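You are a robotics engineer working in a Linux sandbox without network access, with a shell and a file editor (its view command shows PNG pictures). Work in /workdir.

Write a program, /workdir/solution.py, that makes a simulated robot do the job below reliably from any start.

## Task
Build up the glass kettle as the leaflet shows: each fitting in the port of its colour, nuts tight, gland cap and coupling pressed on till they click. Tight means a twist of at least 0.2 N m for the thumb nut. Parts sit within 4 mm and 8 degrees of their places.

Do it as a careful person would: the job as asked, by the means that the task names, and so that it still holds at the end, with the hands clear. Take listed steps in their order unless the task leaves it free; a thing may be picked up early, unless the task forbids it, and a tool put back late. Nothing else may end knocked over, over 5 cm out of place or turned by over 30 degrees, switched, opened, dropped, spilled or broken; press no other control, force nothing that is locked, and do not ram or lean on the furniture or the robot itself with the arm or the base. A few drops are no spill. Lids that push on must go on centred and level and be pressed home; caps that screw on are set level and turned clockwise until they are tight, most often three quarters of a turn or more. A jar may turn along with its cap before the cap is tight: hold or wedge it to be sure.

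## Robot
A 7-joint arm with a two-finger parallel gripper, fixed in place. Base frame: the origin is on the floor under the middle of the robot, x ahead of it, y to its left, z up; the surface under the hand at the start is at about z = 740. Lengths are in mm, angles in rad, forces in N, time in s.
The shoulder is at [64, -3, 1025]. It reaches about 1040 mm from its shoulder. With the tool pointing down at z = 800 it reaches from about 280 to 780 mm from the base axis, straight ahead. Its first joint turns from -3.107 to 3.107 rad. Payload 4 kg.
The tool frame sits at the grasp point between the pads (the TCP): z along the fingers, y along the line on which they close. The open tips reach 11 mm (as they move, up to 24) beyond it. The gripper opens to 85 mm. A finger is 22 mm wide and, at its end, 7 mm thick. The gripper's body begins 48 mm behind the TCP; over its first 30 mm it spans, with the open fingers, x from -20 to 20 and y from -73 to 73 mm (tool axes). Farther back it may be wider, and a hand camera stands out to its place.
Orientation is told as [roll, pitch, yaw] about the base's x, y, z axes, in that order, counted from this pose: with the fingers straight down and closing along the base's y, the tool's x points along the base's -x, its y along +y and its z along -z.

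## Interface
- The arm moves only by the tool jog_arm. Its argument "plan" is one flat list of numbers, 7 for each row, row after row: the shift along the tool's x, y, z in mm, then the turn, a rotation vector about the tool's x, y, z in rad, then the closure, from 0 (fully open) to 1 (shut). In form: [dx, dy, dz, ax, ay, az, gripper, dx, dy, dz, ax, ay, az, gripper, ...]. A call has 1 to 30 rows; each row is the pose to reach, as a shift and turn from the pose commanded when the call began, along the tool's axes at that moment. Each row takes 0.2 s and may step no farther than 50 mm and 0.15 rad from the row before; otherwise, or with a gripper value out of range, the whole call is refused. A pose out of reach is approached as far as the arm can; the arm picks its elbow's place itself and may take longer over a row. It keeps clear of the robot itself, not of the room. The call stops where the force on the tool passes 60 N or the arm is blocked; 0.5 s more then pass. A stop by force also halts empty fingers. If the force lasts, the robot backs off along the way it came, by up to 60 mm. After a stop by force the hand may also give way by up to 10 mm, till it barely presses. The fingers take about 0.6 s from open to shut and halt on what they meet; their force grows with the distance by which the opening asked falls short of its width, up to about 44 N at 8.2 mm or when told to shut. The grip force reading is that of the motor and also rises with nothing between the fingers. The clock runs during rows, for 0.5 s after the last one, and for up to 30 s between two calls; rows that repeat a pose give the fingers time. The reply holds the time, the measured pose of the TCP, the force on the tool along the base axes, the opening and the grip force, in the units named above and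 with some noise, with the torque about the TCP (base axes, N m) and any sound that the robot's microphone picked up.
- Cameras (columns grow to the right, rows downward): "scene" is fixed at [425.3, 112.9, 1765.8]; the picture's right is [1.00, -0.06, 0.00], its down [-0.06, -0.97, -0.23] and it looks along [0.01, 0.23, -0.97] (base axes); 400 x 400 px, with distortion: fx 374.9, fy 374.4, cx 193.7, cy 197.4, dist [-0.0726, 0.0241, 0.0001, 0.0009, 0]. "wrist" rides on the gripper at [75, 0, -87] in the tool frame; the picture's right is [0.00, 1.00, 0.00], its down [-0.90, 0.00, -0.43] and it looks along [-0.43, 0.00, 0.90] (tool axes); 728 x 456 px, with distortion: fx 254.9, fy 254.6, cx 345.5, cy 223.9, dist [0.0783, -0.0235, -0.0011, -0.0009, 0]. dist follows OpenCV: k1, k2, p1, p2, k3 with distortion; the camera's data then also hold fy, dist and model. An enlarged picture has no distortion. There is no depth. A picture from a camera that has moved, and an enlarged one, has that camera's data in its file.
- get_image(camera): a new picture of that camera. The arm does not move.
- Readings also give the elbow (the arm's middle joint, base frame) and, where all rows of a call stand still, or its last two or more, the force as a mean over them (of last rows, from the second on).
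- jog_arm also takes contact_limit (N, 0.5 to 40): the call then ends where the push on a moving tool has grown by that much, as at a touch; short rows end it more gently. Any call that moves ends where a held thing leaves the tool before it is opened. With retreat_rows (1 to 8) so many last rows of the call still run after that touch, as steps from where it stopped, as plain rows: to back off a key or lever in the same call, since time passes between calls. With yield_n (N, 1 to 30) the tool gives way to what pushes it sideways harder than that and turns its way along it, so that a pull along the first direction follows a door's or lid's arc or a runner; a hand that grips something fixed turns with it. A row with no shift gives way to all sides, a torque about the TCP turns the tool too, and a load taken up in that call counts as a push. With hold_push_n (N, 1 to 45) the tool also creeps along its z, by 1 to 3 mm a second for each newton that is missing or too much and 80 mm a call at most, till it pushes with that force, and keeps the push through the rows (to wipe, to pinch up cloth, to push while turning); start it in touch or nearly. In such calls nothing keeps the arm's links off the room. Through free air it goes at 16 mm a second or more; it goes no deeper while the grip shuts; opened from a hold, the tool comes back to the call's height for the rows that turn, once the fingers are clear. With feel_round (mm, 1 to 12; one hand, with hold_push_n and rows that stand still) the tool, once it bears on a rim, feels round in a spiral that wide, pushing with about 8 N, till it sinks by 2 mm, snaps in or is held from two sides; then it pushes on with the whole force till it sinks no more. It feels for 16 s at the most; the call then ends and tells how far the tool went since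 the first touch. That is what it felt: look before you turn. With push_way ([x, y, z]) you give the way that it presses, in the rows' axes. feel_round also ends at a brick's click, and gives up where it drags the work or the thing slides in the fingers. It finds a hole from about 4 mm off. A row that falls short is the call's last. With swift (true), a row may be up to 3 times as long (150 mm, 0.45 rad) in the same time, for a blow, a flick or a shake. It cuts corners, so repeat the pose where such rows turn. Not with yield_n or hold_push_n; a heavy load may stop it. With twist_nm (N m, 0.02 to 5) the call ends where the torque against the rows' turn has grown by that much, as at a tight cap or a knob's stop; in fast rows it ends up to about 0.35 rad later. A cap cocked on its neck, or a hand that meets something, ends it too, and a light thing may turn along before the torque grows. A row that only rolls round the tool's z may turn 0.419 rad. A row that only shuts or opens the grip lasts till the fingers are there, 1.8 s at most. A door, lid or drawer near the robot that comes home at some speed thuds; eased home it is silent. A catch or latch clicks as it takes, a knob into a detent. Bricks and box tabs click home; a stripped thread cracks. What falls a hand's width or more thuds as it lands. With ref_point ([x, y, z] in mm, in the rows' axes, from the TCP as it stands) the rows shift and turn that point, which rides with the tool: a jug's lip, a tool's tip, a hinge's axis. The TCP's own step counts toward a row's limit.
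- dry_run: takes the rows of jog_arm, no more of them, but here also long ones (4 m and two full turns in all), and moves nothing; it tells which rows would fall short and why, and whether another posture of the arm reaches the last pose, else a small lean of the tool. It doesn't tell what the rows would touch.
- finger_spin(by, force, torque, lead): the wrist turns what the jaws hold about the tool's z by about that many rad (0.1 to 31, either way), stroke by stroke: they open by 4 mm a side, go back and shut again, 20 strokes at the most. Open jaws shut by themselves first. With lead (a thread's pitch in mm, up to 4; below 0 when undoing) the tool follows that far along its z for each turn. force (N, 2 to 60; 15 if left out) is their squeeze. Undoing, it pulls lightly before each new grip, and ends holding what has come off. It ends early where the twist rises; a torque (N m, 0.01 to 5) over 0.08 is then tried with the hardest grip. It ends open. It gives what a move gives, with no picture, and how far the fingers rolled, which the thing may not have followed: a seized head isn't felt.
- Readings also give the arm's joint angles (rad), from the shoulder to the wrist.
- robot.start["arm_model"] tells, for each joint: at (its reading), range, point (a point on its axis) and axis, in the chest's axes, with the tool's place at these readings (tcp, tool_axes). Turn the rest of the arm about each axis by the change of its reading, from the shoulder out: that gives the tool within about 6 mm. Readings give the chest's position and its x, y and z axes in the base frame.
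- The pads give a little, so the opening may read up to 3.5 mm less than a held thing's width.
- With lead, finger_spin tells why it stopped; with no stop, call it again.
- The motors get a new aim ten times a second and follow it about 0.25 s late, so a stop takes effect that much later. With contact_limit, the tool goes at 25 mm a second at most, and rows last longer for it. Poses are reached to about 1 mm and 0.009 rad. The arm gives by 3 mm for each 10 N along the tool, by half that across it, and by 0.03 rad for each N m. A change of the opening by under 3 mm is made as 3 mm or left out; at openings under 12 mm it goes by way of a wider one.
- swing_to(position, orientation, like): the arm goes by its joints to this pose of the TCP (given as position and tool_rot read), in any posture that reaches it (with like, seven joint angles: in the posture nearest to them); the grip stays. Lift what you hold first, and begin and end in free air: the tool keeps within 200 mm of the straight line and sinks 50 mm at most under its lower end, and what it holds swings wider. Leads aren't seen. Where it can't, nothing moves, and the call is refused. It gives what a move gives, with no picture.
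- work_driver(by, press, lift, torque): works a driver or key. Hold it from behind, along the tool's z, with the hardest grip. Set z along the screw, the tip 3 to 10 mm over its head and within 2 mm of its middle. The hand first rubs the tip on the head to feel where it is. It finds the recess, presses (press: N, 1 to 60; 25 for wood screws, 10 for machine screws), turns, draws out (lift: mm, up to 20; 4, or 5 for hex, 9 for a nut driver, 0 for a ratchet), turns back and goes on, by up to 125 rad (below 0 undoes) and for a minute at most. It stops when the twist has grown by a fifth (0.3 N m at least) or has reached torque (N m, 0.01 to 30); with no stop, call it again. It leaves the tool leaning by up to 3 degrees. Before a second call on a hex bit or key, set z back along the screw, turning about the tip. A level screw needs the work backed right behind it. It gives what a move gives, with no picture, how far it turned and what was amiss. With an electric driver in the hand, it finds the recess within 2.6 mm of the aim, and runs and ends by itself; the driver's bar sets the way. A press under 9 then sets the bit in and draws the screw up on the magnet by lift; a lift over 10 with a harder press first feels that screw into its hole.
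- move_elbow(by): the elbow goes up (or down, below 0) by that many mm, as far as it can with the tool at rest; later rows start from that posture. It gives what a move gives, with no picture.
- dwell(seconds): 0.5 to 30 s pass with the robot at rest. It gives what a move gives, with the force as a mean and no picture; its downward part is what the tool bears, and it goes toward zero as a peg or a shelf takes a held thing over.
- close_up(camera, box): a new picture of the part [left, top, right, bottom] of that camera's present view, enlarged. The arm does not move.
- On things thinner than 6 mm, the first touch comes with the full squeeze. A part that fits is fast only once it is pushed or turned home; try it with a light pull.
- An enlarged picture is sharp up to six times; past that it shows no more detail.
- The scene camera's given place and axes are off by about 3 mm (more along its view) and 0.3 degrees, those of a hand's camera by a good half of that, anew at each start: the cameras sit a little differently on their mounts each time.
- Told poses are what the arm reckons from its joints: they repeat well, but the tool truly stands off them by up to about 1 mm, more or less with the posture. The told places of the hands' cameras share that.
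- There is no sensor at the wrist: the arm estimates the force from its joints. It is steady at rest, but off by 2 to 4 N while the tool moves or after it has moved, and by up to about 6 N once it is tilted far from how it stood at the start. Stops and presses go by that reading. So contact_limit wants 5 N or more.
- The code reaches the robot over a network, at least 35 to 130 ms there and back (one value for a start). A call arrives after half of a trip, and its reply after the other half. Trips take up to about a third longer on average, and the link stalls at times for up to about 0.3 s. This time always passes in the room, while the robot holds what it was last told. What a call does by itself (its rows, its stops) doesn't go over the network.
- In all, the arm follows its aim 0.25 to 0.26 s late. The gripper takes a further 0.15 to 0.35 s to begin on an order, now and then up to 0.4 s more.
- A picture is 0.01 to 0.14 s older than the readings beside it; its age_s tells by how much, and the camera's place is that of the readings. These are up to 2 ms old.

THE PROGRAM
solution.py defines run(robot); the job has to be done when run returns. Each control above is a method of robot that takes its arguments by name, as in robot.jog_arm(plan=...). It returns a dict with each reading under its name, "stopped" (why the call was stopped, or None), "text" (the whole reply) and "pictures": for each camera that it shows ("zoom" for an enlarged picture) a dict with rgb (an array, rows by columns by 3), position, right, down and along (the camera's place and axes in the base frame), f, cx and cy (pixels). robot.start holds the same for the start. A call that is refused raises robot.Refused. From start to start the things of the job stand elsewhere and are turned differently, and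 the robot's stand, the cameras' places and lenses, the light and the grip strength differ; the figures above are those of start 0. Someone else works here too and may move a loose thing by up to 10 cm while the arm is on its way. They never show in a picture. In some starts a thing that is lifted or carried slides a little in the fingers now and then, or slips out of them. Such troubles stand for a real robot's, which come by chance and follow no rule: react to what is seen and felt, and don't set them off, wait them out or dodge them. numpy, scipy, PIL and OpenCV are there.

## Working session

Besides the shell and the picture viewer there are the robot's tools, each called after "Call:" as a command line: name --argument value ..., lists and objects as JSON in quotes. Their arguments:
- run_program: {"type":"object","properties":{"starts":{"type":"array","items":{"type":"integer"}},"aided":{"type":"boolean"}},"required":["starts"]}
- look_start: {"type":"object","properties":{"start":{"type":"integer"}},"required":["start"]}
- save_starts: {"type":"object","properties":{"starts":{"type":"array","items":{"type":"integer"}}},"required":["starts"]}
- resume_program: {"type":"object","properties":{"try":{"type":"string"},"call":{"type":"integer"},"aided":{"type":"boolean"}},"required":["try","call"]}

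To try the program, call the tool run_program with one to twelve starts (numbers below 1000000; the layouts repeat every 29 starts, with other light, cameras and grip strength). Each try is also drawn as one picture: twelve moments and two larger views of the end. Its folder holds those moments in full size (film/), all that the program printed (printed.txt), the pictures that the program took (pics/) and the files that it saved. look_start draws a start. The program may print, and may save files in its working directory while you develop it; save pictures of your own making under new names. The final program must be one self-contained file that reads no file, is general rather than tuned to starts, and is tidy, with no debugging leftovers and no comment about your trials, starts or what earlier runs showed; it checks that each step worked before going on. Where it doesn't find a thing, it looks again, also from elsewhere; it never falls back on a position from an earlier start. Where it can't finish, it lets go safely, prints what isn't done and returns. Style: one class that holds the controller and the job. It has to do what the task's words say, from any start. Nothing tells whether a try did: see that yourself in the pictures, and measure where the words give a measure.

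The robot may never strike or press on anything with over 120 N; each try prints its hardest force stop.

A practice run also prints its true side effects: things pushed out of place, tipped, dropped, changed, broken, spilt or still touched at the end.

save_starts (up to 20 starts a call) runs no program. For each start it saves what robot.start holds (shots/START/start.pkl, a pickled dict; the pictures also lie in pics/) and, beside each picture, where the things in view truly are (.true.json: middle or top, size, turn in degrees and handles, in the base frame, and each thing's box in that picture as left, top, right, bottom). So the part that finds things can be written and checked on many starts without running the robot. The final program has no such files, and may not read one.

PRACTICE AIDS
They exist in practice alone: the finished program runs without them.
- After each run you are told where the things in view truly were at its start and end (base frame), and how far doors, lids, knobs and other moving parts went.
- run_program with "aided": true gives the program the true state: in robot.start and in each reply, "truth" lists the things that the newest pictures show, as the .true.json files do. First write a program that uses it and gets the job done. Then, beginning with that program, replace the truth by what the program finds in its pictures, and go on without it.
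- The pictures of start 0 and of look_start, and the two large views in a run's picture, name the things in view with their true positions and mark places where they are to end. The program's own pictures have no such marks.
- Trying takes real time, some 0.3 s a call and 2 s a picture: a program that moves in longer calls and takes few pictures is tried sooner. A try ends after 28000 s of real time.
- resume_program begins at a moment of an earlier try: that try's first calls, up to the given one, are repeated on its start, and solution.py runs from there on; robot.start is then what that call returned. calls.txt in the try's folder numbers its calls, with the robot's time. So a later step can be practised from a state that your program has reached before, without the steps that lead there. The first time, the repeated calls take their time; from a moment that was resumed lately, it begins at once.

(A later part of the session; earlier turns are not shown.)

```bash
cd /workdir && cat dev/a_geom.py dev/b_models.py
```

```text
"""Builds up the glass kettle in the order of its leaflet.

Every part is described as one or more solids of revolution. The hand camera finds the parts by
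their colours and measures them by fitting their edges, on the bench, in the fingers and in place.
Lengths are in mm, angles in rad; a pose is a pair (origin, axes) in the base frame.
"""
import itertools
from functools import lru_cache

import cv2
import numpy as np
from scipy import ndimage
from scipy.spatial import cKDTree
from scipy.spatial.transform import Rotation

UP = np.array([0.0, 0.0, 1.0])
TOOL_DOWN = np.diag([-1.0, 1.0, -1.0])
TABLE_Z = 740.0
CAMERA_AT = np.array([75.0, 0.0, -87.5])
CAMERA_LEAN = 0.4454
WRIST_LENGTH = 310.0
OPEN = 85.0


# ---------------------------------------------------------------- geometry

def unit(v):
    v = np.asarray(v, float)
    return v / np.maximum(np.linalg.norm(v, axis=-1, keepdims=True), 1e-12)


def turn(vector):
    """Rotation matrices for rotation vectors."""
    return Rotation.from_rotvec(np.array(vector, float)).as_matrix()


def turn_of(matrix):
    """Rotation vectors for rotation matrices."""
    return Rotation.from_matrix(matrix).as_rotvec()


def heading(angle):
    return np.stack([np.cos(angle), np.sin(angle), np.zeros_like(angle)], -1)


def azimuth(v):
    return np.arctan2(v[1], v[0])


def wrap(angle):
    return (angle + np.pi) % (2 * np.pi) - np.pi


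def angle_between(a, b):
    return np.arccos(np.clip(unit(a) @ unit(b), -1, 1))


def frame(z, x=(0.8, 0.6, 0.01)):
    """Axes with the given z, and x as near to the given one as can be."""
    z = unit(z)
    y = unit(np.cross(z, x))
    return np.stack([np.cross(y, z), y, z], -1)


def tool_down(yaw, lean=0.0):
    """Tool axes with the fingers down; the camera is on the side opposite to yaw."""
    return turn(UP * yaw) @ TOOL_DOWN @ turn([0, lean, 0])


def compose(a, b):
    return a[0] + a[1] @ b[0], a[1] @ b[1]


def inverse(a):
    return -a[1].T @ a[0], a[1].T


def placed(pose, points):
    return pose[0] + np.asarray(points, float) @ pose[1].T


def sphere(count):
    """Evenly spread directions."""
    k = np.arange(count) + 0.5
    z = 1 - 2 * k / count
    return heading(k * np.pi * (3 - 5 ** 0.5)) * np.sqrt(1 - z * z)[:, None] + z[:, None] * UP


# ---------------------------------------------------------------- the parts and the hand

RED, YELLOW, BLUE, GREEN, BLACK, HOLE, WHITE, STEEL, MIRROR, GLASS, COIL, BLADES, AIR = range(13)

STUD_CIRCLE, STUD_TOP = 72.0, 140.0
STUDS = STUD_CIRCLE * heading(np.radians([90.0, 210.0, 330.0]))
PORTS = dict(zip((RED, YELLOW, BLUE), 37.0 * heading(np.radians([270.0, 30.0, 150.0]))))


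def solid(*outline, at=(0.0, 0.0)):
    """Faces (x, y, r0, h0, r1, h1, material) of a solid of revolution.

    The outline lists radius and height, and the material wherever it changes.
    """
    faces, material = [], None
    for a, b in zip(outline, outline[1:]):
        material = a[2] if len(a) > 2 else material
        faces.append((at[0], at[1], a[0], a[1], b[0], b[1] + 0.01 * (a[1] == b[1]), material))
    return faces


SHAPES = {name: np.array(faces, float) for name, faces in {
    "kettle": solid((83, 89.3, BLACK), (83, 95.3), (55.5, 95.3))
    + solid((61.5, 96, GLASS), (61.5, 104), (49.7, 104), (49.7, 92))
    + solid((11, 29, WHITE), (11, 41), (8.3, 41), (5.4, 38), (5.4, 29))
    + sum((solid((4, 95.3, STEEL), (4, 139), (3, 140, WHITE), (0, 140), at=p) for p in STUDS), []),
    "stud": solid((4, 0, STEEL), (4, 17), (3, 18, WHITE), (0, 18)),
    "shaft": solid((5, 0, STEEL), (5, 13), (3, 15, WHITE), (0, 15)),
    "ring": solid((44, 0, RED), (60, 0), (60, 12), (44, 12), (44, 0)),
    "stirrer": solid((0, 0, STEEL), (3, 0), (5, 2), (5, 18, WHITE), (9, 18, BLADES), (9, 19), (25, 19),
                     (25, 35), (9, 35), (9, 36, WHITE), (5, 36, STEEL), (5, 178), (3, 180), (0, 180)),
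    "plate": solid((0, 0, BLACK), (61, 0), (61, 10), (13.4, 10, MIRROR), (13.4, 44, WHITE), (10.7, 44, STEEL),
                   (9.4, 42.8, HOLE), (9.4, 0))
    + sum((solid((4.8, 0, BLACK), (11, 0), (11, 10), (4.8, 10, HOLE), (4.8, 0), (0, 0), at=p)
           for p in STUDS), [])
    + sum((solid((13.4, 10, colour), (13.4, 26), (10.7, 26), (9.4, 24.8), (9.4, 10.1, HOLE), (0, 10.1), at=p)
           for colour, p in PORTS.items()), []),
    "nut": solid((4.1, 0, WHITE), (8, 0, MIRROR), (8, 5, WHITE), (12.4, 5, MIRROR), (12.4, 17, WHITE),
                 (4.1, 17, HOLE), (4.1, 0)),
    "gland": solid((5.4, 0, WHITE), (7.5, 0), (9, 2), (9, 21), (13, 21), (13, 37), (8.6, 37), (8.6, 45),
                   (7.7, 46), (5.4, 46, HOLE), (5.4, 0)),
    "cap": solid((9, 0, BLACK), (13, 0), (13, 13), (12, 14), (5.3, 14, HOLE), (5.3, 10), (9, 10), (9, 0)),
    "coupling": solid((5.2, 15, HOLE), (5.2, 0, GREEN), (11, 0), (11, 22), (0, 22)),
    "pocket": solid((0, 0, STEEL), (3, 0), (5, 2), (5, 46), (7, 46), (9, 49), (9, 68, RED), (12, 68),
                    (12, 84), (4.5, 84), (3, 82, HOLE), (3, 70), (0, 70)),
    "thermometer": solid((0, 0, STEEL), (0.7, 0), (2.5, 4), (2.5, 72), (8, 72), (8, 78), (16, 78), (17, 79),
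                         (17, 89), (16, 90, WHITE), (0, 90)),
    "funnel": solid((0, 0, GLASS), (2.5, 0), (4, 12), (7, 12), (9, 15), (9, 34, YELLOW), (12, 34), (12, 43),
                    (6, 43, GLASS), (6, 60), (17, 72), (17, 103), (12, 111), (12, 129), (8.3, 129), (8.3, 111))
    + sum((solid((17.3, h - 0.4, YELLOW), (17.3, h + 0.8)) for h in (78, 86, 94, 102)), []),
    "stopper": solid((0, 0, YELLOW), (5.5, 0), (7, 2), (7, 14), (11, 14), (11, 28), (9.5, 30), (0, 30)),
    "condenser": solid((6, 0, GLASS), (7, 0), (9, 3), (9, 22, BLUE), (12, 22), (12, 31), (8, 31, GLASS),
                       (16, 38, COIL), (16, 102, GLASS), (12, 107), (12, 126), (8.3, 126), (8.3, 107)),
    "nozzle": solid((2, 0, BLUE), (5.5, 0), (7, 2), (7, 14), (11, 14), (11, 27), (9.2, 29), (4.7, 29),
                    (4.7, 45.5), (3, 49), (2, 49, HOLE), (2, 0)),
}.items()}


def shape_of(name):
    return name.split()[0]


def length_of(shape):
    return round(SHAPES[shape][:, [3, 5]].max(), 1)


def finger_reach(width):
    """How far the finger tips stand beyond the TCP at an opening."""
    return np.sqrt(57.5 ** 2 - (width / 2 - 5.7) ** 2) - 33.0


def hand_boxes(width):
    """The fingers, palm, camera and wrist as boxes (low corner, high corner) in the tool frame."""
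    w, tip, boxes = width / 2, finger_reach(width), []
    for half, thick, near, far in ((11, 8, 0, 38), (8, 14.5, 5, 38), (14, 25, 38, 47), (19.5, 32, 47, 75)):
        boxes += [((-half, w, tip - far), (half, w + thick, tip - near)),
                  ((-half, -w - thick, tip - far), (half, -w, tip - near))]
    return np.array(boxes + [((-20, -73, -104), (20, 73, -48)), ((-38, -38, -260), (38, 38, -103)),
                             ((-55, -20, -121), (-30, 20, -84)), ((38, -14, -125), (98, 14, -84)),
                             ((35, -48, -168), (78, 48, -138)), ((-58, -58, -365), (58, 58, -250))], float)


FINGERS_AND_PALM = slice(9)


def body_of(shape):
    """The faces of a shape, for the kettle with a wall round its stand."""
    return np.vstack([SHAPES[shape]] + [(0, 0, 83, 0, 83, 89, GLASS)] * (shape == "kettle"))


@lru_cache(maxsize=None)
def surface_of(shape):
    """Points a few mm apart all over a shape."""
    points = []
    for x, y, r0, h0, r1, h1, _ in body_of(shape):
        for share in np.linspace(0, 1, int(np.hypot(r1 - r0, h1 - h0) / 6) + 2):
            r, h = r0 + share * (r1 - r0), h0 + share * (h1 - h0)
            count = 4 * int(np.clip(r, 2, 5 + r / 5))
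            points.append([x, y, h] + r * heading(np.arange(count) * 2 * np.pi / count))
    return np.unique(np.vstack(points).round(1), axis=0)


def box_of(shape):
    return np.array([(surface_of(shape).min(0), surface_of(shape).max(0))])


def gap_between(boxes, points, cap=40.0):
    """The least gap between boxes and points; below zero where they overlap."""
    points = points[((points > boxes[:, 0].min(0) - cap) & (points < boxes[:, 1].max(0) + cap)).all(1)][:, None]
    return np.maximum(boxes[:, 0] - points, points - boxes[:, 1]).max(-1).min(initial=cap)


def height_of(pose, boxes):
    """How far boxes at a pose keep above the table."""
    return pose[0][2] + (boxes * pose[1][2]).min(1).sum(-1).min() - TABLE_Z


def clearance(pose, boxes, points):
    return min(gap_between(boxes, (points - pose[0]) @ pose[1]), height_of(pose, boxes))
```

```bash
cd /workdir && cat dev/c_vision.py
```

```text
# ---------------------------------------------------------------- pictures

#                     red  yellow  blue  green  black  hole  white
TYPICAL = np.array([(200, 62, 60), (235, 190, 60), (55, 90, 175), (55, 135, 75), (55, 55, 56), (15, 15, 15),
                    (200, 200, 198), (0, 0, 0), (0, 0, 0), (0, 0, 0), (0, 0, 0), (0, 0, 0), (100, 120, 108)], float)
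OPPONENT = np.array([(1 / 3, 1 / 3, 1 / 3), (1.5, -1.5, 0), (0, -1.5, 1.5)])
MAT_TINT = np.array([-0.19, 0.0, -0.11])
RED_MAP, YELLOW_MAP, BLUE_MAP, GREEN_MAP, DARK_MAP, LIGHT_MAP, MAT_MAP, BLUE_MAT_MAP = range(8)


def balance_of(pictures):
    """Gains that bring the green mat in these pictures to a standard colour and brightness."""
    logs = np.vstack([np.log(cv2.blur(p["rgb"].astype(np.float32), (5, 5))[::3, ::3] + 1).reshape(-1, 3)
                      for p in pictures])
    tint = logs[:, [0, 2]] - logs[:, [1]]
    greenish = (tint[:, 0] < -0.06) & (tint[:, 1] < 0.03) & (tint.sum(1) < -0.14) & (tint.sum(1) > -0.55)
    if greenish.sum() < 100:
        return np.ones(3)
    centre = np.median(tint[greenish], 0)
    for _ in range(3):
        mat = np.linalg.norm(tint - centre, axis=1) < 0.07
        centre = np.median(tint[mat], 0)
    return np.exp(MAT_TINT - [centre[0], 0, centre[1]]) * 120 / np.exp(np.median(logs[mat, 1]))


def make_view(picture, gains, mount=None, width=None):
    """A picture with its camera's pose; for the hand camera, corrected by how it sits on its mount."""
    rgb = picture["rgb"]
    if "dist" in picture:
        lens = np.array([(picture["f"], 0, picture["cx"]), (0, picture["fy"], picture["cy"]), (0, 0, 1)])
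        plain = np.array([(picture["f"], 0, picture["cx"]), (0, picture["f"], picture["cy"]), (0, 0, 1)])
        rgb = cv2.undistort(rgb, lens, np.array(picture["dist"], float), None, plain)
    axes = frame(picture["along"], picture["right"])
    view = {"rgb": rgb.astype(np.float32) * np.float32(gains), "f": picture["f"], "width": width,
            "centre": np.array([picture["cx"], picture["cy"]]),
            "eye": np.array(picture["position"], float), "axes": axes}
    if mount is not None:
        tool_axes = axes @ camera_axes().T
        view["tool"] = (view["eye"] - tool_axes @ CAMERA_AT, tool_axes)
        remount(view, mount)
    return view


def camera_axes():
    return frame([-np.sin(CAMERA_LEAN), 0, np.cos(CAMERA_LEAN)], [0, 1, 0])


def remount(view, mount):
    view["eye"], view["axes"] = compose(view["tool"], (CAMERA_AT + mount[:3], turn(mount[3:]) @ camera_axes()))


def project(view, points):
    """Pixels and depths of points."""
    local = (points - view["eye"]) @ view["axes"]
    depth = np.maximum(local[..., 2], 1.0)
    return view["f"] * local[..., :2] / depth[..., None] + view["centre"], depth


def rays_of(view, pixels):
    slopes = (np.asarray(pixels, float) - view["centre"]) / view["f"]
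    return unit(np.concatenate([slopes, np.ones(slopes.shape[:-1] + (1,))], -1) @ view["axes"].T)


def in_picture(view, pixels, margin=0):
    height, width = view["rgb"].shape[:2]
    return ((pixels >= margin) & (pixels <= np.array([width, height]) - 1 - margin)).all(-1)


def rectify(view, image, grid, height):
    """The image as it falls on a level plane, on a grid (pose of its corner, cell, columns and rows)."""
    (corner, axes), cell, size = grid
    lens = np.array([(view["f"], 0, view["centre"][0]), (0, view["f"], view["centre"][1]), (0, 0, 1)])
    to_camera = view["axes"].T @ np.stack([cell * axes[:, 0], cell * axes[:, 1], corner + height * UP - view["eye"]], 1)
    plane = cv2.warpPerspective(image, lens @ to_camera, size, flags=cv2.INTER_LINEAR | cv2.WARP_INVERSE_MAP)
    plane[to_camera[2, 0] * np.arange(size[0]) + to_camera[2, 1] * np.arange(size[1])[:, None] < -to_camera[2, 2]] = 0
    return plane


def grid_round(centre, axes, half_x, half_y, cell):
    corner = np.r_[centre[:2], TABLE_Z] - axes @ [half_x, half_y, 0]
    return (corner, axes), cell, (int(2 * half_x / cell) + 1, int(2 * half_y / cell) + 1)


def grid_points(grid, rows, columns, heights):
    return placed(grid[0], np.stack([columns * grid[1], rows * grid[1], heights], -1))


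def ring_mean(image, inner, outer, cell):
    """The mean of a grid over a ring round each cell."""
    offsets = np.arange(-int(outer / cell) - 1, int(outer / cell) + 2) * cell
    radius = np.hypot(offsets, offsets[:, None])
    mask = np.clip((outer - radius) / cell + 0.5, 0, 1) * (np.clip((radius - inner) / cell + 0.5, 0, 1) if inner else 1)
    return cv2.filter2D(image, -1, np.float32(mask / mask.sum()), borderType=cv2.BORDER_CONSTANT)


def behind_hand(view, points):
    """Which points the hand hides from its own camera."""
    if "tool" not in view:
        return np.zeros(len(points), bool)
    to_tool = inverse(view["tool"])
    eye = placed(to_tool, view["eye"])
    ways = placed(to_tool, points) - eye + 1e-9
    spans = (hand_boxes(view["width"] + 2)[None, FINGERS_AND_PALM] - eye) / ways[:, None, None]
    enter, leave = spans.min(2).max(-1), spans.max(2).min(-1)
    return ((enter < leave) & (enter < 1) & (leave > 0)).any(1)


def open_part(view):
    """Mask of the pixels that show the room and not the hand."""
    if "open" not in view:
        mask = (view["rgb"].max(-1) > 0).astype(np.uint8)
        if "tool" in view:
            for box in hand_boxes(view["width"])[FINGERS_AND_PALM]:
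                corners = np.array(list(itertools.product(*(box + [[-2], [2]]).T)))
                pixels = project(view, placed(view["tool"], corners))[0]
                cv2.fillConvexPoly(mask, cv2.convexHull(np.clip(pixels, -2e4, 2e4).astype(np.int32)), 0)
        view["open"] = mask.astype(np.float32)
    return view["open"]


def colour_maps(view):
    """How far (0 to 255) each pixel is red, yellow, blue, green, dark, light, green mat or blue mat."""
    if "maps" not in view:
        def above(value, level, softness):
            return np.clip(0.5 + (value - level) / softness, 0, 1)

        logs = np.log(cv2.GaussianBlur(view["rgb"], (0, 0), 0.8) + 3)
        u, v = logs[..., 0] - logs[..., 1], logs[..., 2] - logs[..., 1]
        light = logs.max(-1) - np.log(123, dtype=np.float32)
        red = above(u, 0.42, 0.2) * above(v, -0.5, 0.2)
        yellow = above(-v, 0.4, 0.2) * above(u, -0.1, 0.1) * (1 - red)
        blue = above(v, 0.33, 0.14)
        green = above(-u, 0.43, 0.15) * above(-v, 0.2, 0.1)
        rest = np.clip(1 - red - yellow - blue - green, 0, 1)
        lit = above(light, -0.95, 0.3)
        mat = rest * lit * above(-u - 0.6 * v, 0.14, 0.08) * above(-u, 0.08, 0.05) * above(-v, 0.0, 0.06)
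        blue_mat = (rest - mat) * lit * above(v - u, 0.2, 0.1)
        grey = rest - mat - blue_mat
        pale = above(light, -0.1, 0.3)
        maps = np.stack([red, yellow, blue, green, grey * (1 - pale), grey * pale, mat, blue_mat], -1)
        view["maps"] = (255 * maps * open_part(view)[..., None]).astype(np.uint8)
    return view["maps"]


def cast(faces, eye, rays):
    """Distance to and material of what rays from an eye meet first, all in a shape's own frame."""
    x, y, r0, h0, r1, h1, material = faces.T
    slope = (r1 - r0) / (h1 - h0)
    ex, ey, radius = eye[0] - x, eye[1] - y, r0 + slope * (eye[2] - h0)
    dx, dy, dz = rays.T[:, :, None]
    a = dx * dx + dy * dy - (slope * dz) ** 2 + 1e-12
    b = ex * dx + ey * dy - radius * slope * dz
    square = b * b - a * (ex * ex + ey * ey - radius * radius)
    root = np.sqrt(np.maximum(square, 0))
    nearest = np.full(square.shape, np.inf)
    for t in ((-b - root) / a, (-b + root) / a):
        share = (eye[2] + t * dz - h0) / (h1 - h0)
        nearest = np.where((square > 0) & (t > 0) & (share >= 0) & (share <= 1), np.minimum(nearest, t), nearest)
    distance = nearest.min(1)
    return distance, np.where(np.isfinite(distance), material[nearest.argmin(1)], AIR).astype(int)


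def outline_of(faces, eye, spacing):
    """Points and directions along all rims and flanks of a shape, and which of them are flanks."""
    points, ways, flank = [], [], []
    rims = np.unique(np.vstack([faces[:, :4], faces[:, [0, 1, 4, 5]]]).round(1), axis=0)
    for x, y, r, h in rims[rims[:, 2] > 1]:
        count = int(np.clip(2 * np.pi * r / spacing, 12, 140))
        out = heading(np.arange(count) * 2 * np.pi / count)
        points.append([x, y, h] + r * out)
        ways.append(np.cross(UP, out))
        flank += [False] * count
    for x, y, r0, h0, r1, h1, _ in faces[np.abs(faces[:, 5] - faces[:, 3]) > 2.5]:
        count = int(np.clip(abs(h1 - h0) / spacing, 1, 40))
        slope = (r1 - r0) / (h1 - h0)
        h = h0 + (h1 - h0) * (np.arange(count) + 0.5) / count
        r = r0 + slope * (h - h0)
        cosine = (r[0] + slope * (eye[2] - h[0])) / max(np.hypot(eye[0] - x, eye[1] - y), 1e-6)
        for side in (-1, 1) if abs(cosine) < 1 else ():
            out = heading(azimuth(eye[:2] - [x, y]) + side * np.arccos(cosine))
            points.append([x, y, 0] + r[:, None] * out + h[:, None] * UP)
            ways.append(np.tile(unit(slope * out + UP), (count, 1)))
            flank += [True] * count
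    return np.vstack(points), np.vstack(ways), np.array(flank)


def edges_of(shape, pose, view, others=()):
    """The edges of a shape that a view should show, each with the change of colour across it."""
    faces = SHAPES[shape]
    eye = placed(inverse(pose), view["eye"])
    points, ways, flank = outline_of(faces, eye, max(1.5, 4 * np.linalg.norm(eye) / view["f"]))
    keep = in_picture(view, project(view, placed(pose, points))[0], 3) & ~behind_hand(view, placed(pose, points))
    points, ways, flank = points[keep], ways[keep], flank[keep]
    across = unit(np.cross(ways, points - eye))
    (near_a, a), (near_b, b) = (cast(faces, eye, unit(points + side * across - eye)) for side in (0.3, -0.3))
    distance = np.linalg.norm(points - eye, axis=1)
    keep = (np.maximum(near_a, near_b) > distance - 1.0) & (np.minimum(near_a, near_b) < distance + 4.0)
    keep &= (a != BLADES) & (b != BLADES) & ~((a == b) & (flank | np.isin(a, (GLASS, COIL, HOLE, MIRROR, BLACK))))
    keep &= ~(np.isin(a, (GLASS, COIL)) & np.isin(b, (GLASS, COIL)))
    for other, other_pose in others:
        to_other = inverse(other_pose)
        origin = placed(to_other, view["eye"])
        keep &= cast(SHAPES[other], origin, unit(placed(to_other, placed(pose, points)) - origin))[0] > distance - 0.5
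    points, across, flank, a, b = points[keep], across[keep], flank[keep], a[keep], b[keep]
    coloured = (a <= GREEN) | (b <= GREEN)
    vague = (a > WHITE) & (a < AIR), (b > WHITE) & (b < AIR)
    change = (TYPICAL[np.where(vague[0], AIR, a)] - TYPICAL[np.where(vague[1], AIR, b)]) @ OPPONENT.T
    change[coloured & (a != HOLE) & (b != HOLE), 0] = 0
    unsigned = (a == b) | ((vague[0] | vague[1]) & (np.minimum(a, b) > WHITE))
    change[unsigned] = 0
    shiny = (np.isin(a, (STEEL, MIRROR)) | np.isin(b, (STEEL, MIRROR))) & (np.maximum(a, b) == AIR)
    weight = np.where(shiny & flank, 0.15, np.where(unsigned, 0.4, 1.0))
    return {"points": points, "across": across, "change": unit(change), "unsigned": unsigned, "weight": weight}


def edge_pixels(edges, pose, view):
    """Where the edges lie in the picture, the directions across them, and their size of a pixel."""
    pixels, depth = project(view, placed(pose, edges["points"]))
    normals = unit(project(view, placed(pose, edges["points"] + edges["across"]))[0] - pixels)
    return pixels, normals, depth / view["f"]


def edge_strength(edges, view, pixels, normals, blur=0.8):
    """Contrast of the expected kind, and the brightness, at a row of pixels for each edge."""
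    if "opponent" not in view:
        view["opponent"] = cv2.GaussianBlur(view["rgb"] @ np.float32(OPPONENT.T), (0, 0), 0.8)
    image = cv2.GaussianBlur(view["opponent"], (0, 0), blur) if blur > 0.8 else view["opponent"]
    across, along = 1.5 * blur * normals[:, None], normals[:, None, ::-1] * [1, -1]
    a, b = (sum(cv2.remap(image, np.float32(pixels + side * across + k * along), None, cv2.INTER_LINEAR,
                          borderMode=cv2.BORDER_REPLICATE) for k in (-1.5, 0, 1.5)) / 3 for side in (1, -1))
    signed = np.maximum(np.einsum("nkc,nc->nk", a - b, edges["change"]), 0)
    contrast = np.where(edges["unsigned"][:, None], np.linalg.norm(a - b, axis=-1), signed)
    return contrast, (a[..., 0] + b[..., 0]) / 2 + 25


def nearest_edges(edges, pose, view, reach):
    """For each edge: how far off (mm) the likeliest edge within reach lies, and how distinct it is."""
    pixels, normals, scale = edge_pixels(edges, pose, view)
    span = max(reach / np.median(scale), 2.0)
    stride = max(0.5, span / 30)
    steps = np.arange(-np.ceil(span / stride) - 1, np.ceil(span / stride) + 2) * stride
    contrast, brightness = edge_strength(edges, view, pixels[:, None] + steps[:, None] * normals[:, None], normals)
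    left, mid, right = contrast[:, :-2], contrast[:, 1:-1], contrast[:, 2:]
    relative = mid / brightness[:, 1:-1]
    merit = ((mid >= left) & (mid > right)) * relative ** 2 / (relative ** 2 + 0.09 ** 2)
    best = (merit * np.exp(-(steps[1:-1] / span) ** 2)).argmax(1)
    rows = np.arange(len(best))
    left, mid, right = left[rows, best], mid[rows, best], right[rows, best]
    offset = steps[1:-1][best] + stride * np.clip((right - left) / (2 * (2 * mid - left - right) + 1e-6), -0.5, 0.5)
    return offset * scale, merit[rows, best], scale


def best_shift(pairs, pose, shifts, step):
    """Of shifts that lie a step apart, the one that lays a pose's edges on the most contrast in their views."""
    total = 0
    for edges, view in pairs:
        pixels, normals, scale = edge_pixels(edges, pose, view)
        centre, stride = placed(pose, edges["points"].mean(0)), max(step / np.median(scale), 1.0)
        moves = np.round((project(view, centre + shifts)[0] - project(view, centre)[0]) / stride)
        moves, index = np.unique(moves, axis=0, return_inverse=True)
        contrast, brightness = edge_strength(edges, view, pixels[:, None] + stride * moves, normals, max(0.6 * stride, 0.8))
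        total = total + (edges["weight"] @ (contrast / (contrast + 0.15 * brightness)))[index.ravel()]
    return shifts[total.argmax()]


def fit(shape, pose, views, spread, search=0.0, reach=2.0, finest=0.7, others=(), mount=None, about=None,
        axes=np.eye(3)):
    """Fits a pose to the edges in some views.

    spread tells how far the pose may be off (three shifts, three turns, along axes and about a point).
    With mount, the hand camera's place on its mount is fitted too, in place.
    Returns the pose and the share of its edges that the views bear out.
    """
    middle = UP * length_of(shape) / 2 if about is None else about
    start = (placed(pose, middle), pose[1])
    basis = np.kron(np.eye(2), axes)
    count = 6 if mount is None else 12
    belief = np.diag(1 / np.array([1.0] * 6 + [2.0] * 3 + [0.004] * 3) ** 2)[:count, :count]
    belief[:6, :6] = basis @ np.diag(1 / np.array(spread, float) ** 2) @ basis.T

    def visible():
        pairs = [(edges_of(shape, pose, view, others), view) for view in views]
        return [pair for pair in pairs if len(pair[0]["points"]) > 10]

    pairs = visible()
    if pairs and search:
        step = max(0.6, search / (9 if min(spread[:3]) > 1 else 18))
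        counts = [int(min(search, 2 * s) / step) for s in spread[:3]]
        shifts = step * np.array(list(itertools.product(*(range(-n, n + 1) for n in counts)))) @ axes.T
        pose = (pose[0] + best_shift(pairs, pose, shifts, step), pose[1])
    support = 0.0
    for k, within in enumerate(np.geomspace(reach, finest, 9)):
        pairs = visible() if k % 3 == 0 else pairs
        if not pairs:
            return pose, 0.0
        centre = placed(pose, middle)
        state = np.r_[centre - start[0], turn_of(pose[1] @ start[1].T), () if mount is None else mount]
        normal, gradient, borne, due = belief.copy(), -belief @ state, 0.0, 0.0
        for edges, view in pairs:
            offset, merit, scale = nearest_edges(edges, pose, view, within)
            points, across = placed(pose, edges["points"]), edges["across"] @ pose[1].T
            rows = [across, np.cross(points - centre, across)]
            if mount is not None:
                rows += [-across @ view["tool"][1], -np.cross(points - view["eye"], across) @ view["tool"][1]]
            rows = np.hstack(rows)
            noise = 0.35 * within + 0.3 * scale
            weight = edges["weight"] * merit / (1 + (offset / noise) ** 2) / noise ** 2
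            normal += rows.T @ (rows * weight[:, None])
            gradient += rows.T @ (offset * weight)
            borne += edges["weight"] @ (merit * (np.abs(offset) < 0.65 * finest + 0.7 * scale))
            due += edges["weight"].sum()
        change = np.linalg.solve(normal, gradient)
        rotation = turn(change[3:6]) @ pose[1]
        pose, support = (centre + change[:3] - rotation @ middle, rotation), borne / due
        if mount is not None:
            mount += change[6:]
            for view in views:
                remount(view, mount)
    return pose, support
```

```bash
cd /workdir && cat dev/d_find.py dev/e_scenery.py
```

```text
# ---------------------------------------------------------------- finding things

# What marks a part in a picture: the mark's height on the part, and rings (map, inner, outer, weight).
MARKS = {
    "plate": (10, ((DARK_MAP, 50, 59, 1), (DARK_MAP, 66, 80, -0.7), (RED_MAP, 22, 52, 3), (YELLOW_MAP, 22, 52, 3),
                   (BLUE_MAP, 22, 52, 3))),
    "ring": (12, ((RED_MAP, 45, 59, 1), (RED_MAP, 30, 41, -0.5), (RED_MAP, 63, 72, -0.5))),
    "coupling": (13, ((GREEN_MAP, 0, 10, 1), (GREEN_MAP, 16, 22, -1))),
    "stopper": (23, ((YELLOW_MAP, 0, 10, 1), (YELLOW_MAP, 16, 22, -1))),
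    "nozzle": (24, ((BLUE_MAP, 0, 10, 1), (BLUE_MAP, 16, 22, -1))),
    "nut": (16, ((LIGHT_MAP, 5, 12, 1), (LIGHT_MAP, 15, 20, -1), (DARK_MAP, 0, 3.5, 0.3))),
    "funnel": (38.5, ((YELLOW_MAP, 0, 10, 1), (YELLOW_MAP, 16, 22, -1))),
    "pocket": (78, ((RED_MAP, 0, 10, 1), (RED_MAP, 16, 22, -1))),
    "condenser": (52, ((BLUE_MAP, 0, 11, 1), (BLUE_MAT_MAP, 0, 11, 1), (BLUE_MAP, 18, 26, -1),
                       (BLUE_MAT_MAP, 18, 26, -1))),
    "stirrer": (27, ((LIGHT_MAP, 0, 13, 1), (LIGHT_MAP, 26, 36, -1))),
    "thermometer": (84, ((LIGHT_MAP, 0, 13, 1), (DARK_MAP, 0, 13, 0.5), (LIGHT_MAP, 20, 27, -1),
                         (DARK_MAP, 20, 27, -0.5))),
    "cap": (10, ((DARK_MAP, 0, 12, 1), (DARK_MAP, 17, 23, -1))),
    "gland": (44, ((LIGHT_MAP, 7, 12, 1), (LIGHT_MAP, 0, 4.5, -1), (LIGHT_MAP, 18, 26, -0.4))),
}
LOOKS = np.zeros((AIR, 8))
LOOKS[[RED, YELLOW, BLUE, GREEN], [RED_MAP, YELLOW_MAP, BLUE_MAP, GREEN_MAP]] = 1
LOOKS[[BLACK, HOLE, WHITE, STEEL, GLASS, BLADES], DARK_MAP] = 1, 1, 0.3, 0.6, 0.5, 0.3
LOOKS[[WHITE, STEEL, GLASS, BLADES, COIL], LIGHT_MAP] = 1, 1, 1, 1, 0.7
LOOKS[COIL, [BLUE_MAP, BLUE_MAT_MAP]] = 1
TEMPLATE_ANGLES = np.linspace(0, np.pi, 19)


def level_maps(view, grid, height):
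    maps = colour_maps(view)
    return np.dstack([rectify(view, np.ascontiguousarray(maps[..., k:k + 4]), grid, height) for k in (0, 4)]) / np.float32(255)


def find_flange(views):
    """Likely places of the kettle's dark flange, the best first."""
    cell = 4.0
    grid = grid_round(np.array([400.0, 0.0]), np.eye(3), 700, 900, cell)
    total = 0
    for view in views:
        maps = level_maps(view, grid, 95)
        dark = maps[..., DARK_MAP]
        band = ring_mean(dark, 65, 79, cell) - (ring_mean(dark, 0, 55, cell) + ring_mean(dark, 88, 108, cell)) / 2
        total = total + (np.maximum(band, 0) * ring_mean(maps[..., MAT_MAP], 88, 108, cell)
                         * (0.3 + ring_mean(maps[..., LIGHT_MAP], 0, 55, cell)) * ring_mean(maps.sum(-1), 65, 79, cell))
    rows, columns = np.nonzero((total == ndimage.maximum_filter(total, 25)) & (total > 0.02))
    return list(grid_points(grid, rows, columns, 0 * rows)[np.argsort(-total[rows, columns])])


def find_marks(views, grid, shapes, heights):
    """For each shape, the points where the views agree on its mark, the likeliest first."""
    volumes = {shape: [] for shape in shapes}
    for height in heights:
        maps = sum(level_maps(view, grid, height) for view in views)
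        maps /= np.maximum(maps.sum(-1, keepdims=True), 1.5) + 0.3
        for shape in shapes:
            volumes[shape].append(sum(weight * ring_mean(maps[..., k], inner, outer, grid[1])
                                      for k, inner, outer, weight in MARKS[shape][1]))
    marks = {}
    for shape, volume in volumes.items():
        volume = np.array(volume)
        layers, rows, columns = np.nonzero((volume == ndimage.maximum_filter(volume, (7, 9, 9))) & (volume > 0.1))
        order = np.argsort(-volume[layers, rows, columns])
        marks[shape] = grid_points(grid, rows, columns, heights[layers])[order]
    return marks


@lru_cache(maxsize=None)
def templates_of(shape):
    """Sample points on and round a shape and their weights on the colour maps, for each angle of view."""
    faces, length = SHAPES[shape], length_of(shape)
    radius = faces[:, [2, 4]].max()
    cell = max(0.7, np.sqrt(length * radius) / 60)
    all_points, all_weights = np.zeros((len(TEMPLATE_ANGLES), 200, 3)), np.zeros((len(TEMPLATE_ANGLES), 200, 8))
    for k, angle in enumerate(TEMPLATE_ANGLES):
        toward = np.array([np.sin(angle), 0, np.cos(angle)])
        half = length / 2 * abs(toward[0]) + radius * abs(toward[2]) + 8
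        u, v = np.meshgrid(np.arange(-half, half, cell), np.arange(-radius - 8, radius + 8, cell))
        plane = (u[..., None] * np.cross(toward, [0, 1, 0]) + v[..., None] * [0, 1, 0]).reshape(-1, 3)
        rays = unit(plane - 420 * toward)
        eye = UP * length / 2 + 420 * toward
        distance, material = cast(faces, eye, rays)
        gap, nearest = ndimage.distance_transform_edt((material == AIR).reshape(u.shape), return_indices=True)
        nearest, gap = np.ravel_multi_index(tuple(nearest), u.shape).ravel(), gap.ravel() * cell
        points = eye + rays * distance[nearest, None]
        shares = np.sqrt(np.bincount(material, minlength=AIR + 1)[:AIR] * LOOKS.any(1))
        shares[[GLASS, BLADES, HOLE]] *= 0.6, 0.6, 2
        shares, used = shares / max(shares.sum(), 1), 0
        for kind in np.flatnonzero(shares > 0.04):
            for sign, among in ((1, gap == 0), (-1, (gap > 2.5) & (gap < 7))):
                among = np.flatnonzero(among & (material[nearest] == kind))
                among = among[np.linspace(0, len(among) - 1, min(len(among), int(100 * shares[kind]))).astype(int)]
                all_points[k, used:used + len(among)] = points[among]
                all_weights[k, used:used + len(among)] = sign * shares[kind] * LOOKS[kind] / max(len(among), 1)
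                used += len(among)
    return np.float32(all_points), np.float32(all_weights / 255)


def likeness(shape, feet, axes, views):
    """How much the views look like the shape standing on these feet along these axes."""
    points, weights = templates_of(shape)
    total = 0
    for view in views:
        toward = unit(view["eye"] - feet - axes * length_of(shape) / 2)
        nearest = np.round(np.arccos(np.clip((toward * axes).sum(1), -1, 1)) / TEMPLATE_ANGLES[1]).astype(int)
        samples = feet[:, None] + points[nearest] @ frame(axes, toward + 1e-6).transpose(0, 2, 1)
        maps = colour_maps(view)
        pixels = np.clip(project(view, samples)[0].round().astype(int), 0, np.array(maps.shape[1::-1]) - 1)
        total = total + np.einsum("nkc,nkc->n", maps[pixels[..., 1], pixels[..., 0]], weights[nearest])
    return total / len(views)


def lowest_point(shape, feet, axes):
    """Heights above the table of the lowest points of a shape."""
    radii, heights = SHAPES[shape][:, [2, 4]].ravel(), SHAPES[shape][:, [3, 5]].ravel()
    rise = axes[..., 2:]
    return feet[..., 2] - TABLE_Z + (heights * rise - radii * np.sqrt(np.maximum(1 - rise ** 2, 0))).min(-1)


def match_at(shape, mark, views, stance):
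    """How much the views look like a shape with its mark near a point, at best, and at what pose.

    stance is 1 for upright, -1 for upside down and 0 for lying or leaning.
    """
    random = np.random.default_rng(0)
    height, length = MARKS[shape][0], length_of(shape)
    if stance:
        axes = np.tile(stance * UP, (40, 1))
        marks = mark + random.normal(0, 1, axes.shape) * [2, 2, 6]
    else:
        level = heading(np.linspace(0, 2 * np.pi, int(length), endpoint=False))
        axes = unit(np.vstack([level + rise * UP for rise in (-0.1, 0.0, 0.1)] + [sphere(int(3 * length))]))
        axes = axes[np.abs(axes[:, 2]) < (0.95 if length > 80 else 0.35)]
        marks = mark + 0 * axes
        marks[:, 2] -= np.clip(lowest_point(shape, marks - axes * height, axes) - 3, -15, 15) * (np.abs(axes[:, 2]) < 0.3)
    shifts = {"condenser": (-26, -13, 0, 13, 26), "stirrer": (-14, 0, 14)}.get(shape, (0,))
    marks, axes = np.vstack([marks + shift * axes for shift in shifts]), np.tile(axes, (len(shifts), 1))
    for scatter in (3.5, 2.5, 1.5, 1.0, 0.0):
        feet = marks - axes * height
        lowest = lowest_point(shape, feet, axes)
        scores = (likeness(shape, feet, axes, views) + 0.02 * np.minimum(lowest + 2, 0)
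                  - 0.003 * np.clip(lowest - 2, 0, 10 if stance > 0 else 40))
        best = np.argsort(-scores)[:8]
        if not scatter:
            return scores[best[0]], (feet[best[0]], frame(axes[best[0]]))
        parents = np.repeat(best, 12)
        tilt = random.normal(0, scatter / max(length / 2, 40), (len(parents), 3)) * (stance == 0)
        marks = np.vstack([marks[best], marks[parents] + random.normal(0, scatter, (len(parents), 3))])
        axes = np.vstack([axes[best], unit(axes[parents] + tilt)])


def plate_at(centre, views):
    """The pose of the head plate near a point, turned as its coloured ports tell."""
    grid = grid_round(centre, np.eye(3), 52, 52, 2.0)
    maps = sum(level_maps(view, grid, centre[2] - TABLE_Z + 12) for view in views)
    rows, columns = np.indices(maps.shape[:2]) - 26
    places = (columns + 1j * rows) * (np.hypot(rows, columns) < 26)
    spin = sum((maps[..., colour] * places).sum() * (port[0] - 1j * port[1]) for colour, port in PORTS.items())
    return centre - 10 * UP, turn(UP * np.angle(spin))


def middle_of(shape, pose):
    return placed(pose, UP * length_of(shape) / 2)


def depth_in(shape, pose, points):
    """How deep points lie within a shape's outer surface; below zero outside of it."""
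    local = placed(inverse(pose), points)[..., None, :]
    x, y, r0, h0, r1, h1, _ = SHAPES[shape].T
    height = np.clip(local[..., 2], np.minimum(h0, h1), np.maximum(h0, h1))
    share = (height - h0) / (h1 - h0)
    radius = np.where(np.abs(h1 - h0) < 0.1, np.maximum(r0, r1), r0 + share * (r1 - r0))
    across = np.hypot(local[..., 0] - x, local[..., 1] - y)
    depth = np.where(shape == "ring", 8 - np.abs(across - 52), radius - across)
    outside = np.hypot(np.minimum(depth, 0), local[..., 2] - height)
    return np.where(outside > 0, -outside, depth).max(-1)


def views_of(point, views, kettle, count):
    """The views that show a point best."""
    def shows(view):
        way = point + np.linspace(0.02, 0.4, 12)[:, None] * (view["eye"] - point)
        hidden = (np.hypot(*(way - kettle[0])[:, :2].T) < 83) & (np.abs(way[:, 2] - kettle[0][2] - 60) < 45)
        return (in_picture(view, project(view, point)[0], 12) and not behind_hand(view, point[None])[0]
                and (not hidden.any() or np.hypot(*(point - kettle[0])[:2]) < 60))

    return sorted(filter(shows, views), key=lambda view: np.linalg.norm(view["eye"] - point) / view["f"]
                  / unit(view["eye"] - point)[2])[:count]


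def sightings(shape, marks, views, kettle, known):
    """Poses near the marks that the views bear out as this shape, each with its merit, the best first."""
    for other, pose in known:
        marks = marks[depth_in(other, pose, marks) < -3]
    matches = []
    for mark in marks[:{"plate": 2, "ring": 2, "stirrer": 20, "thermometer": 20}.get(shape, 12)]:
        chosen = views_of(mark, views, kettle, 4)
        if len(chosen) < 2:
            continue
        if shape in ("plate", "ring"):
            pose = plate_at(mark, chosen) if shape == "plate" else (mark, np.eye(3))
            matches.append((0.5, (pose[0] * [1, 1, 0] + TABLE_Z * UP, pose[1]), chosen, 1))
        else:
            matches += [(*match_at(shape, mark, chosen, stance), chosen, stance) for stance in (1, 0, -1)]
    found = []
    for stance, count in ((1, 7 if shape in ("nut", "gland") else 3), (0, 3), (-1, 2)):
        for score, pose, chosen, _ in sorted((m for m in matches if m[3] == stance), key=lambda m: -m[0])[:count]:
            tilt = 0.01 if stance and shape != "ring" else 0.04
            pose, support = fit(shape, pose, chosen, [3, 3, 3, tilt, tilt, 0.06], search=4, reach=3, finest=1.3,
                                others=known)
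            found.append((score + 0.12 * (stance > 0), support, pose))
    found.sort(key=lambda entry: -entry[0] - entry[1])
    return [entry for k, entry in enumerate(found)
            if all(np.linalg.norm(middle_of(shape, entry[2]) - middle_of(shape, better[2])) > 15 for better in found[:k])]


# ---------------------------------------------------------------- the other things on the bench

LEVELS = np.arange(0.0, 290.0, 6.0)
UNSEEN_HEIGHT = 280.0


def silhouettes(view, parts, margin=3.0):
    """Mask of the pixels that these parts cover."""
    mask = np.zeros(view["rgb"].shape[:2], np.uint8)
    circle = heading(np.arange(24) * np.pi / 12)
    for shape, pose in parts:
        faces = body_of(shape)
        faces[:, [2, 4]] += margin + 5 * (shape in ("funnel", "condenser"))
        for x, y, r0, h0, r1, h1, _ in faces:
            rims = np.vstack([[x, y, h0 - margin] + r0 * circle, [x, y, h1 + margin] + r1 * circle])
            pixels = np.clip(project(view, placed(pose, rims))[0], -2e4, 2e4)
            cv2.fillConvexPoly(mask, cv2.convexHull(pixels.astype(np.int32)), 1)
    return mask


def height_map(views, grid, parts):
    """How high things other than the known parts stand.

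    Nothing stands where a view sees past onto the mat; below that, a thing's top is where the views agree best.
    Returns the heights and where the mat lies bare.
    """
    evidence = []
    for view in views:
        maps = colour_maps(view)
        mat = (maps[..., MAT_MAP].astype(int) + maps[..., BLUE_MAT_MAP] > 150).astype(np.uint8)
        mat = cv2.erode(cv2.morphologyEx(mat, cv2.MORPH_CLOSE, np.ones((3, 3))), np.ones((3, 3)))
        telling = open_part(view) * (1 - silhouettes(view, parts))
        grey = cv2.GaussianBlur(np.log(view["rgb"].mean(-1) + 20), (0, 0), view["f"] / 220)
        evidence.append(np.dstack([open_part(view), telling, mat * telling, grey * telling]))
    heights = np.zeros(grid[2][::-1], np.float32)
    covered, least = np.ones(heights.shape, bool), np.full(heights.shape, np.inf)
    for level in LEVELS:
        seen, telling, mat, grey = np.stack([rectify(view, image, grid, level)
                                             for view, image in zip(views, evidence)]).transpose(3, 0, 1, 2)
        count = telling.sum(0)
        covered &= mat.sum(0) < 0.6 + 0.1 * count
        if level == 0:
            front = ndimage.median_filter(ndimage.binary_opening(~covered, np.ones((5, 5))).argmax(0), 61)
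            bench = np.arange(len(heights))[:, None] >= front
            bare = ~covered & bench
            covered &= count > 0.25 * seen.sum(0)
            heights[seen.sum(0) < 1.5] = UNSEEN_HEIGHT
        spread = np.abs(grey - telling * grey.sum(0) / (count + 1e-3)).sum(0)
        discord = ((cv2.GaussianBlur(spread, (0, 0), 4) + 0.03)
                   / (cv2.GaussianBlur(np.maximum(count - 1, 0), (0, 0), 4) + 0.1) - level / 1e4)
        better = covered & (discord < least) & (count > 1.5)
        heights[better], least[better] = level, discord[better]
    return ndimage.grey_opening(ndimage.median_filter(heights, 3) * bench, (2, 2)), bare


def points_of(heights, grid):
    """Points on the tops and the walls of a height map."""
    rows, columns = np.indices(heights.shape)
    lowest = ndimage.minimum_filter(heights, 3)
    points = []
    for drop in np.arange(0, LEVELS[-1], 18):
        wall = (heights - drop > lowest) & ((drop == 0) | ((rows + columns) % 3 == 0))
        taken = wall | ((heights > 0) & (drop == 0) & (rows % 5 == 0) & (columns % 5 == 0))
        points.append(grid_points(grid, rows[taken], columns[taken], heights[taken] - drop - 3))
    return np.vstack(points)


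# ---------------------------------------------------------------- the job and its grips

# In the leaflet's order: what takes the part, its foot's place there, how far above that its way in begins,
# and how far above that it comes to rest until it is screwed or pressed home.
JOB = {
    "ring": ("kettle", (0, 0, 100), 24, 0),
    "stirrer": ("kettle", (0, 0, 26), 90, 0),
    "plate": ("kettle", (0, 0, 112), 94, 0),
    "nut 1": ("kettle", STUDS[0] + 122 * UP, 18, 7.5),
    "nut 2": ("kettle", STUDS[1] + 122 * UP, 18, 7.5),
    "nut 3": ("kettle", STUDS[2] + 122 * UP, 18, 7.5),
    "gland": ("plate", (0, 0, 22.5), 71.5, 0),
    "cap": ("gland", (0, 0, 37), 34.5, 7),
    "coupling": ("stirrer", (0, 0, 165), 15, 7.5),
    "pocket": ("plate", PORTS[RED] - 42 * UP, 68, 0),
    "thermometer": ("pocket", (0, 0, 12), 72, 0),
    "funnel": ("plate", PORTS[YELLOW] - 8 * UP, 34, 0),
    "stopper": ("funnel", (0, 0, 115), 14, 0),
    "condenser": ("plate", PORTS[BLUE] + 4 * UP, 22, 0),
    "nozzle": ("condenser", (0, 0, 112), 14, 0),
}
NUTS = ("nut 1", "nut 2", "nut 3")
SNAPPING = ("cap", "coupling")
SLIM = ("stirrer", "pocket", "thermometer", "funnel", "condenser")
SHAFT_FOOT = 165.0
THREAD_PITCH = 1.25

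# Sections that the pads may take: lowest and highest point, radius, and the drawback of holding there.
SECTIONS = {
    "ring": ((2, 12, 8, 0),), "stirrer": ((140, 178, 5, 0), (110, 150, 5, 0), (80, 120, 5, 0), (50, 90, 5, 0.2)),
    "plate": ((26, 44, 13.4, 0),), "nut": ((2, 17, 12.7, 0),), "gland": ((21, 37, 13, 0),), "cap": ((0, 13, 13, 0),),
    "coupling": ((3, 22, 11, 0),), "pocket": ((68, 84, 12, 0), (49, 65, 9, 0.6)),
    "thermometer": ((78, 90, 17, 0), (25, 60, 2.5, 0.6)), "funnel": ((72, 103, 17, 0.1), (111, 129, 12, 0)),
    "stopper": ((14, 28, 11, 0),), "condenser": ((107, 126, 12, 0), (52, 78, 16, 0.6)), "nozzle": ((14, 27, 11, 0),),
}


def on_pads(points, width):
    """Which points in the tool frame lie safely between the pads."""
    behind_tip = finger_reach(width) - points[:, 2]
    return (np.abs(points[:, 0]) <= 11) & (behind_tip >= 2.5) & (behind_tip <= 38)


@lru_cache(maxsize=None)
def grips_of(shape):
    """Ways to hold a shape, each with its drawback, the tool's pose on it, the width and the tool's lean to it."""
    grips = []
    leans = np.radians((0, 15, 30, 45, 60, 75, 90, 135) if shape in SLIM else (0, 15, 30, 45, 135))
    for (low, high, radius, flaw), lean, side in itertools.product(SECTIONS[shape], leans, (1, -1)):
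        width, tip = 2 * radius, finger_reach(2 * radius) * UP
        axis = np.array([-side * np.sin(lean), 0, -np.cos(lean)])
        outward = np.array([side * np.cos(lean), 0, -np.sin(lean)])
        feet = [(tip + np.sin(lean) * (10 * outward - 11 * axis) - (low + rise) * axis, 0.0)
                for rise in (0, 2.5, 5) if lean < 0.8 and (lean or side > 0)]
        for bite in (6, 8, 10, 14, 20) if lean > (0.3 if shape in SLIM else 0.6) else ():
            line = tip - [11 * np.sign(outward[0]), 0, 0] + bite * outward + np.arange(-40, 40)[:, None] * axis
            middle = line[on_pads(line, width)].mean(0)
            feet += [(middle - ((low + high) / 2 + rise) * axis, 3 / bite - 0.15) for rise in (0, 3.5)]
        for foot, shallow in feet:
            touch = on_pads(foot + np.arange(low, high)[:, None] * axis, width).sum()
            part = (foot + [0, 52 * (shape == "ring"), 0], frame(axis, outward))
            if touch >= 5 and (shape == "ring" or gap_between(hand_boxes(width + 1), placed(part, surface_of(shape))) > 0):
                drawback = flaw + shallow + 5 / min(touch, 18) + (0.4 if shape in SLIM else 1.0) * lean + 0.3 * (side < 0)
                grips.append({"drawback": drawback, "tool": inverse(part), "width": width, "lean": lean})
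    return grips


def resting_pose(shape, middle, direction, lying):
    """How a part rests on the bench, either standing or lying with its top towards a direction."""
    axes = unit(heading(direction) + np.linspace(-0.3, 0.3, 61)[:, None] * UP) if lying else UP[None]
    feet = np.r_[middle[:2], TABLE_Z] - axes * length_of(shape) / 2
    lowest = lowest_point(shape, feet, axes)
    return feet[lowest.argmax()] - lowest.max() * UP, frame(axes[lowest.argmax()], UP + heading(direction) / 9)


def standing(pose):
    """The pose set exactly upright."""
    return pose[0], frame(UP, pose[1][:, 0])


def tilt_of(pose):
    return angle_between(pose[1][:, 2], UP)


def above(pose, height):
    return pose[0] + height * UP, pose[1]


def rolled(pose, angle):
    return pose[0], pose[1] @ turn(UP * angle)
```

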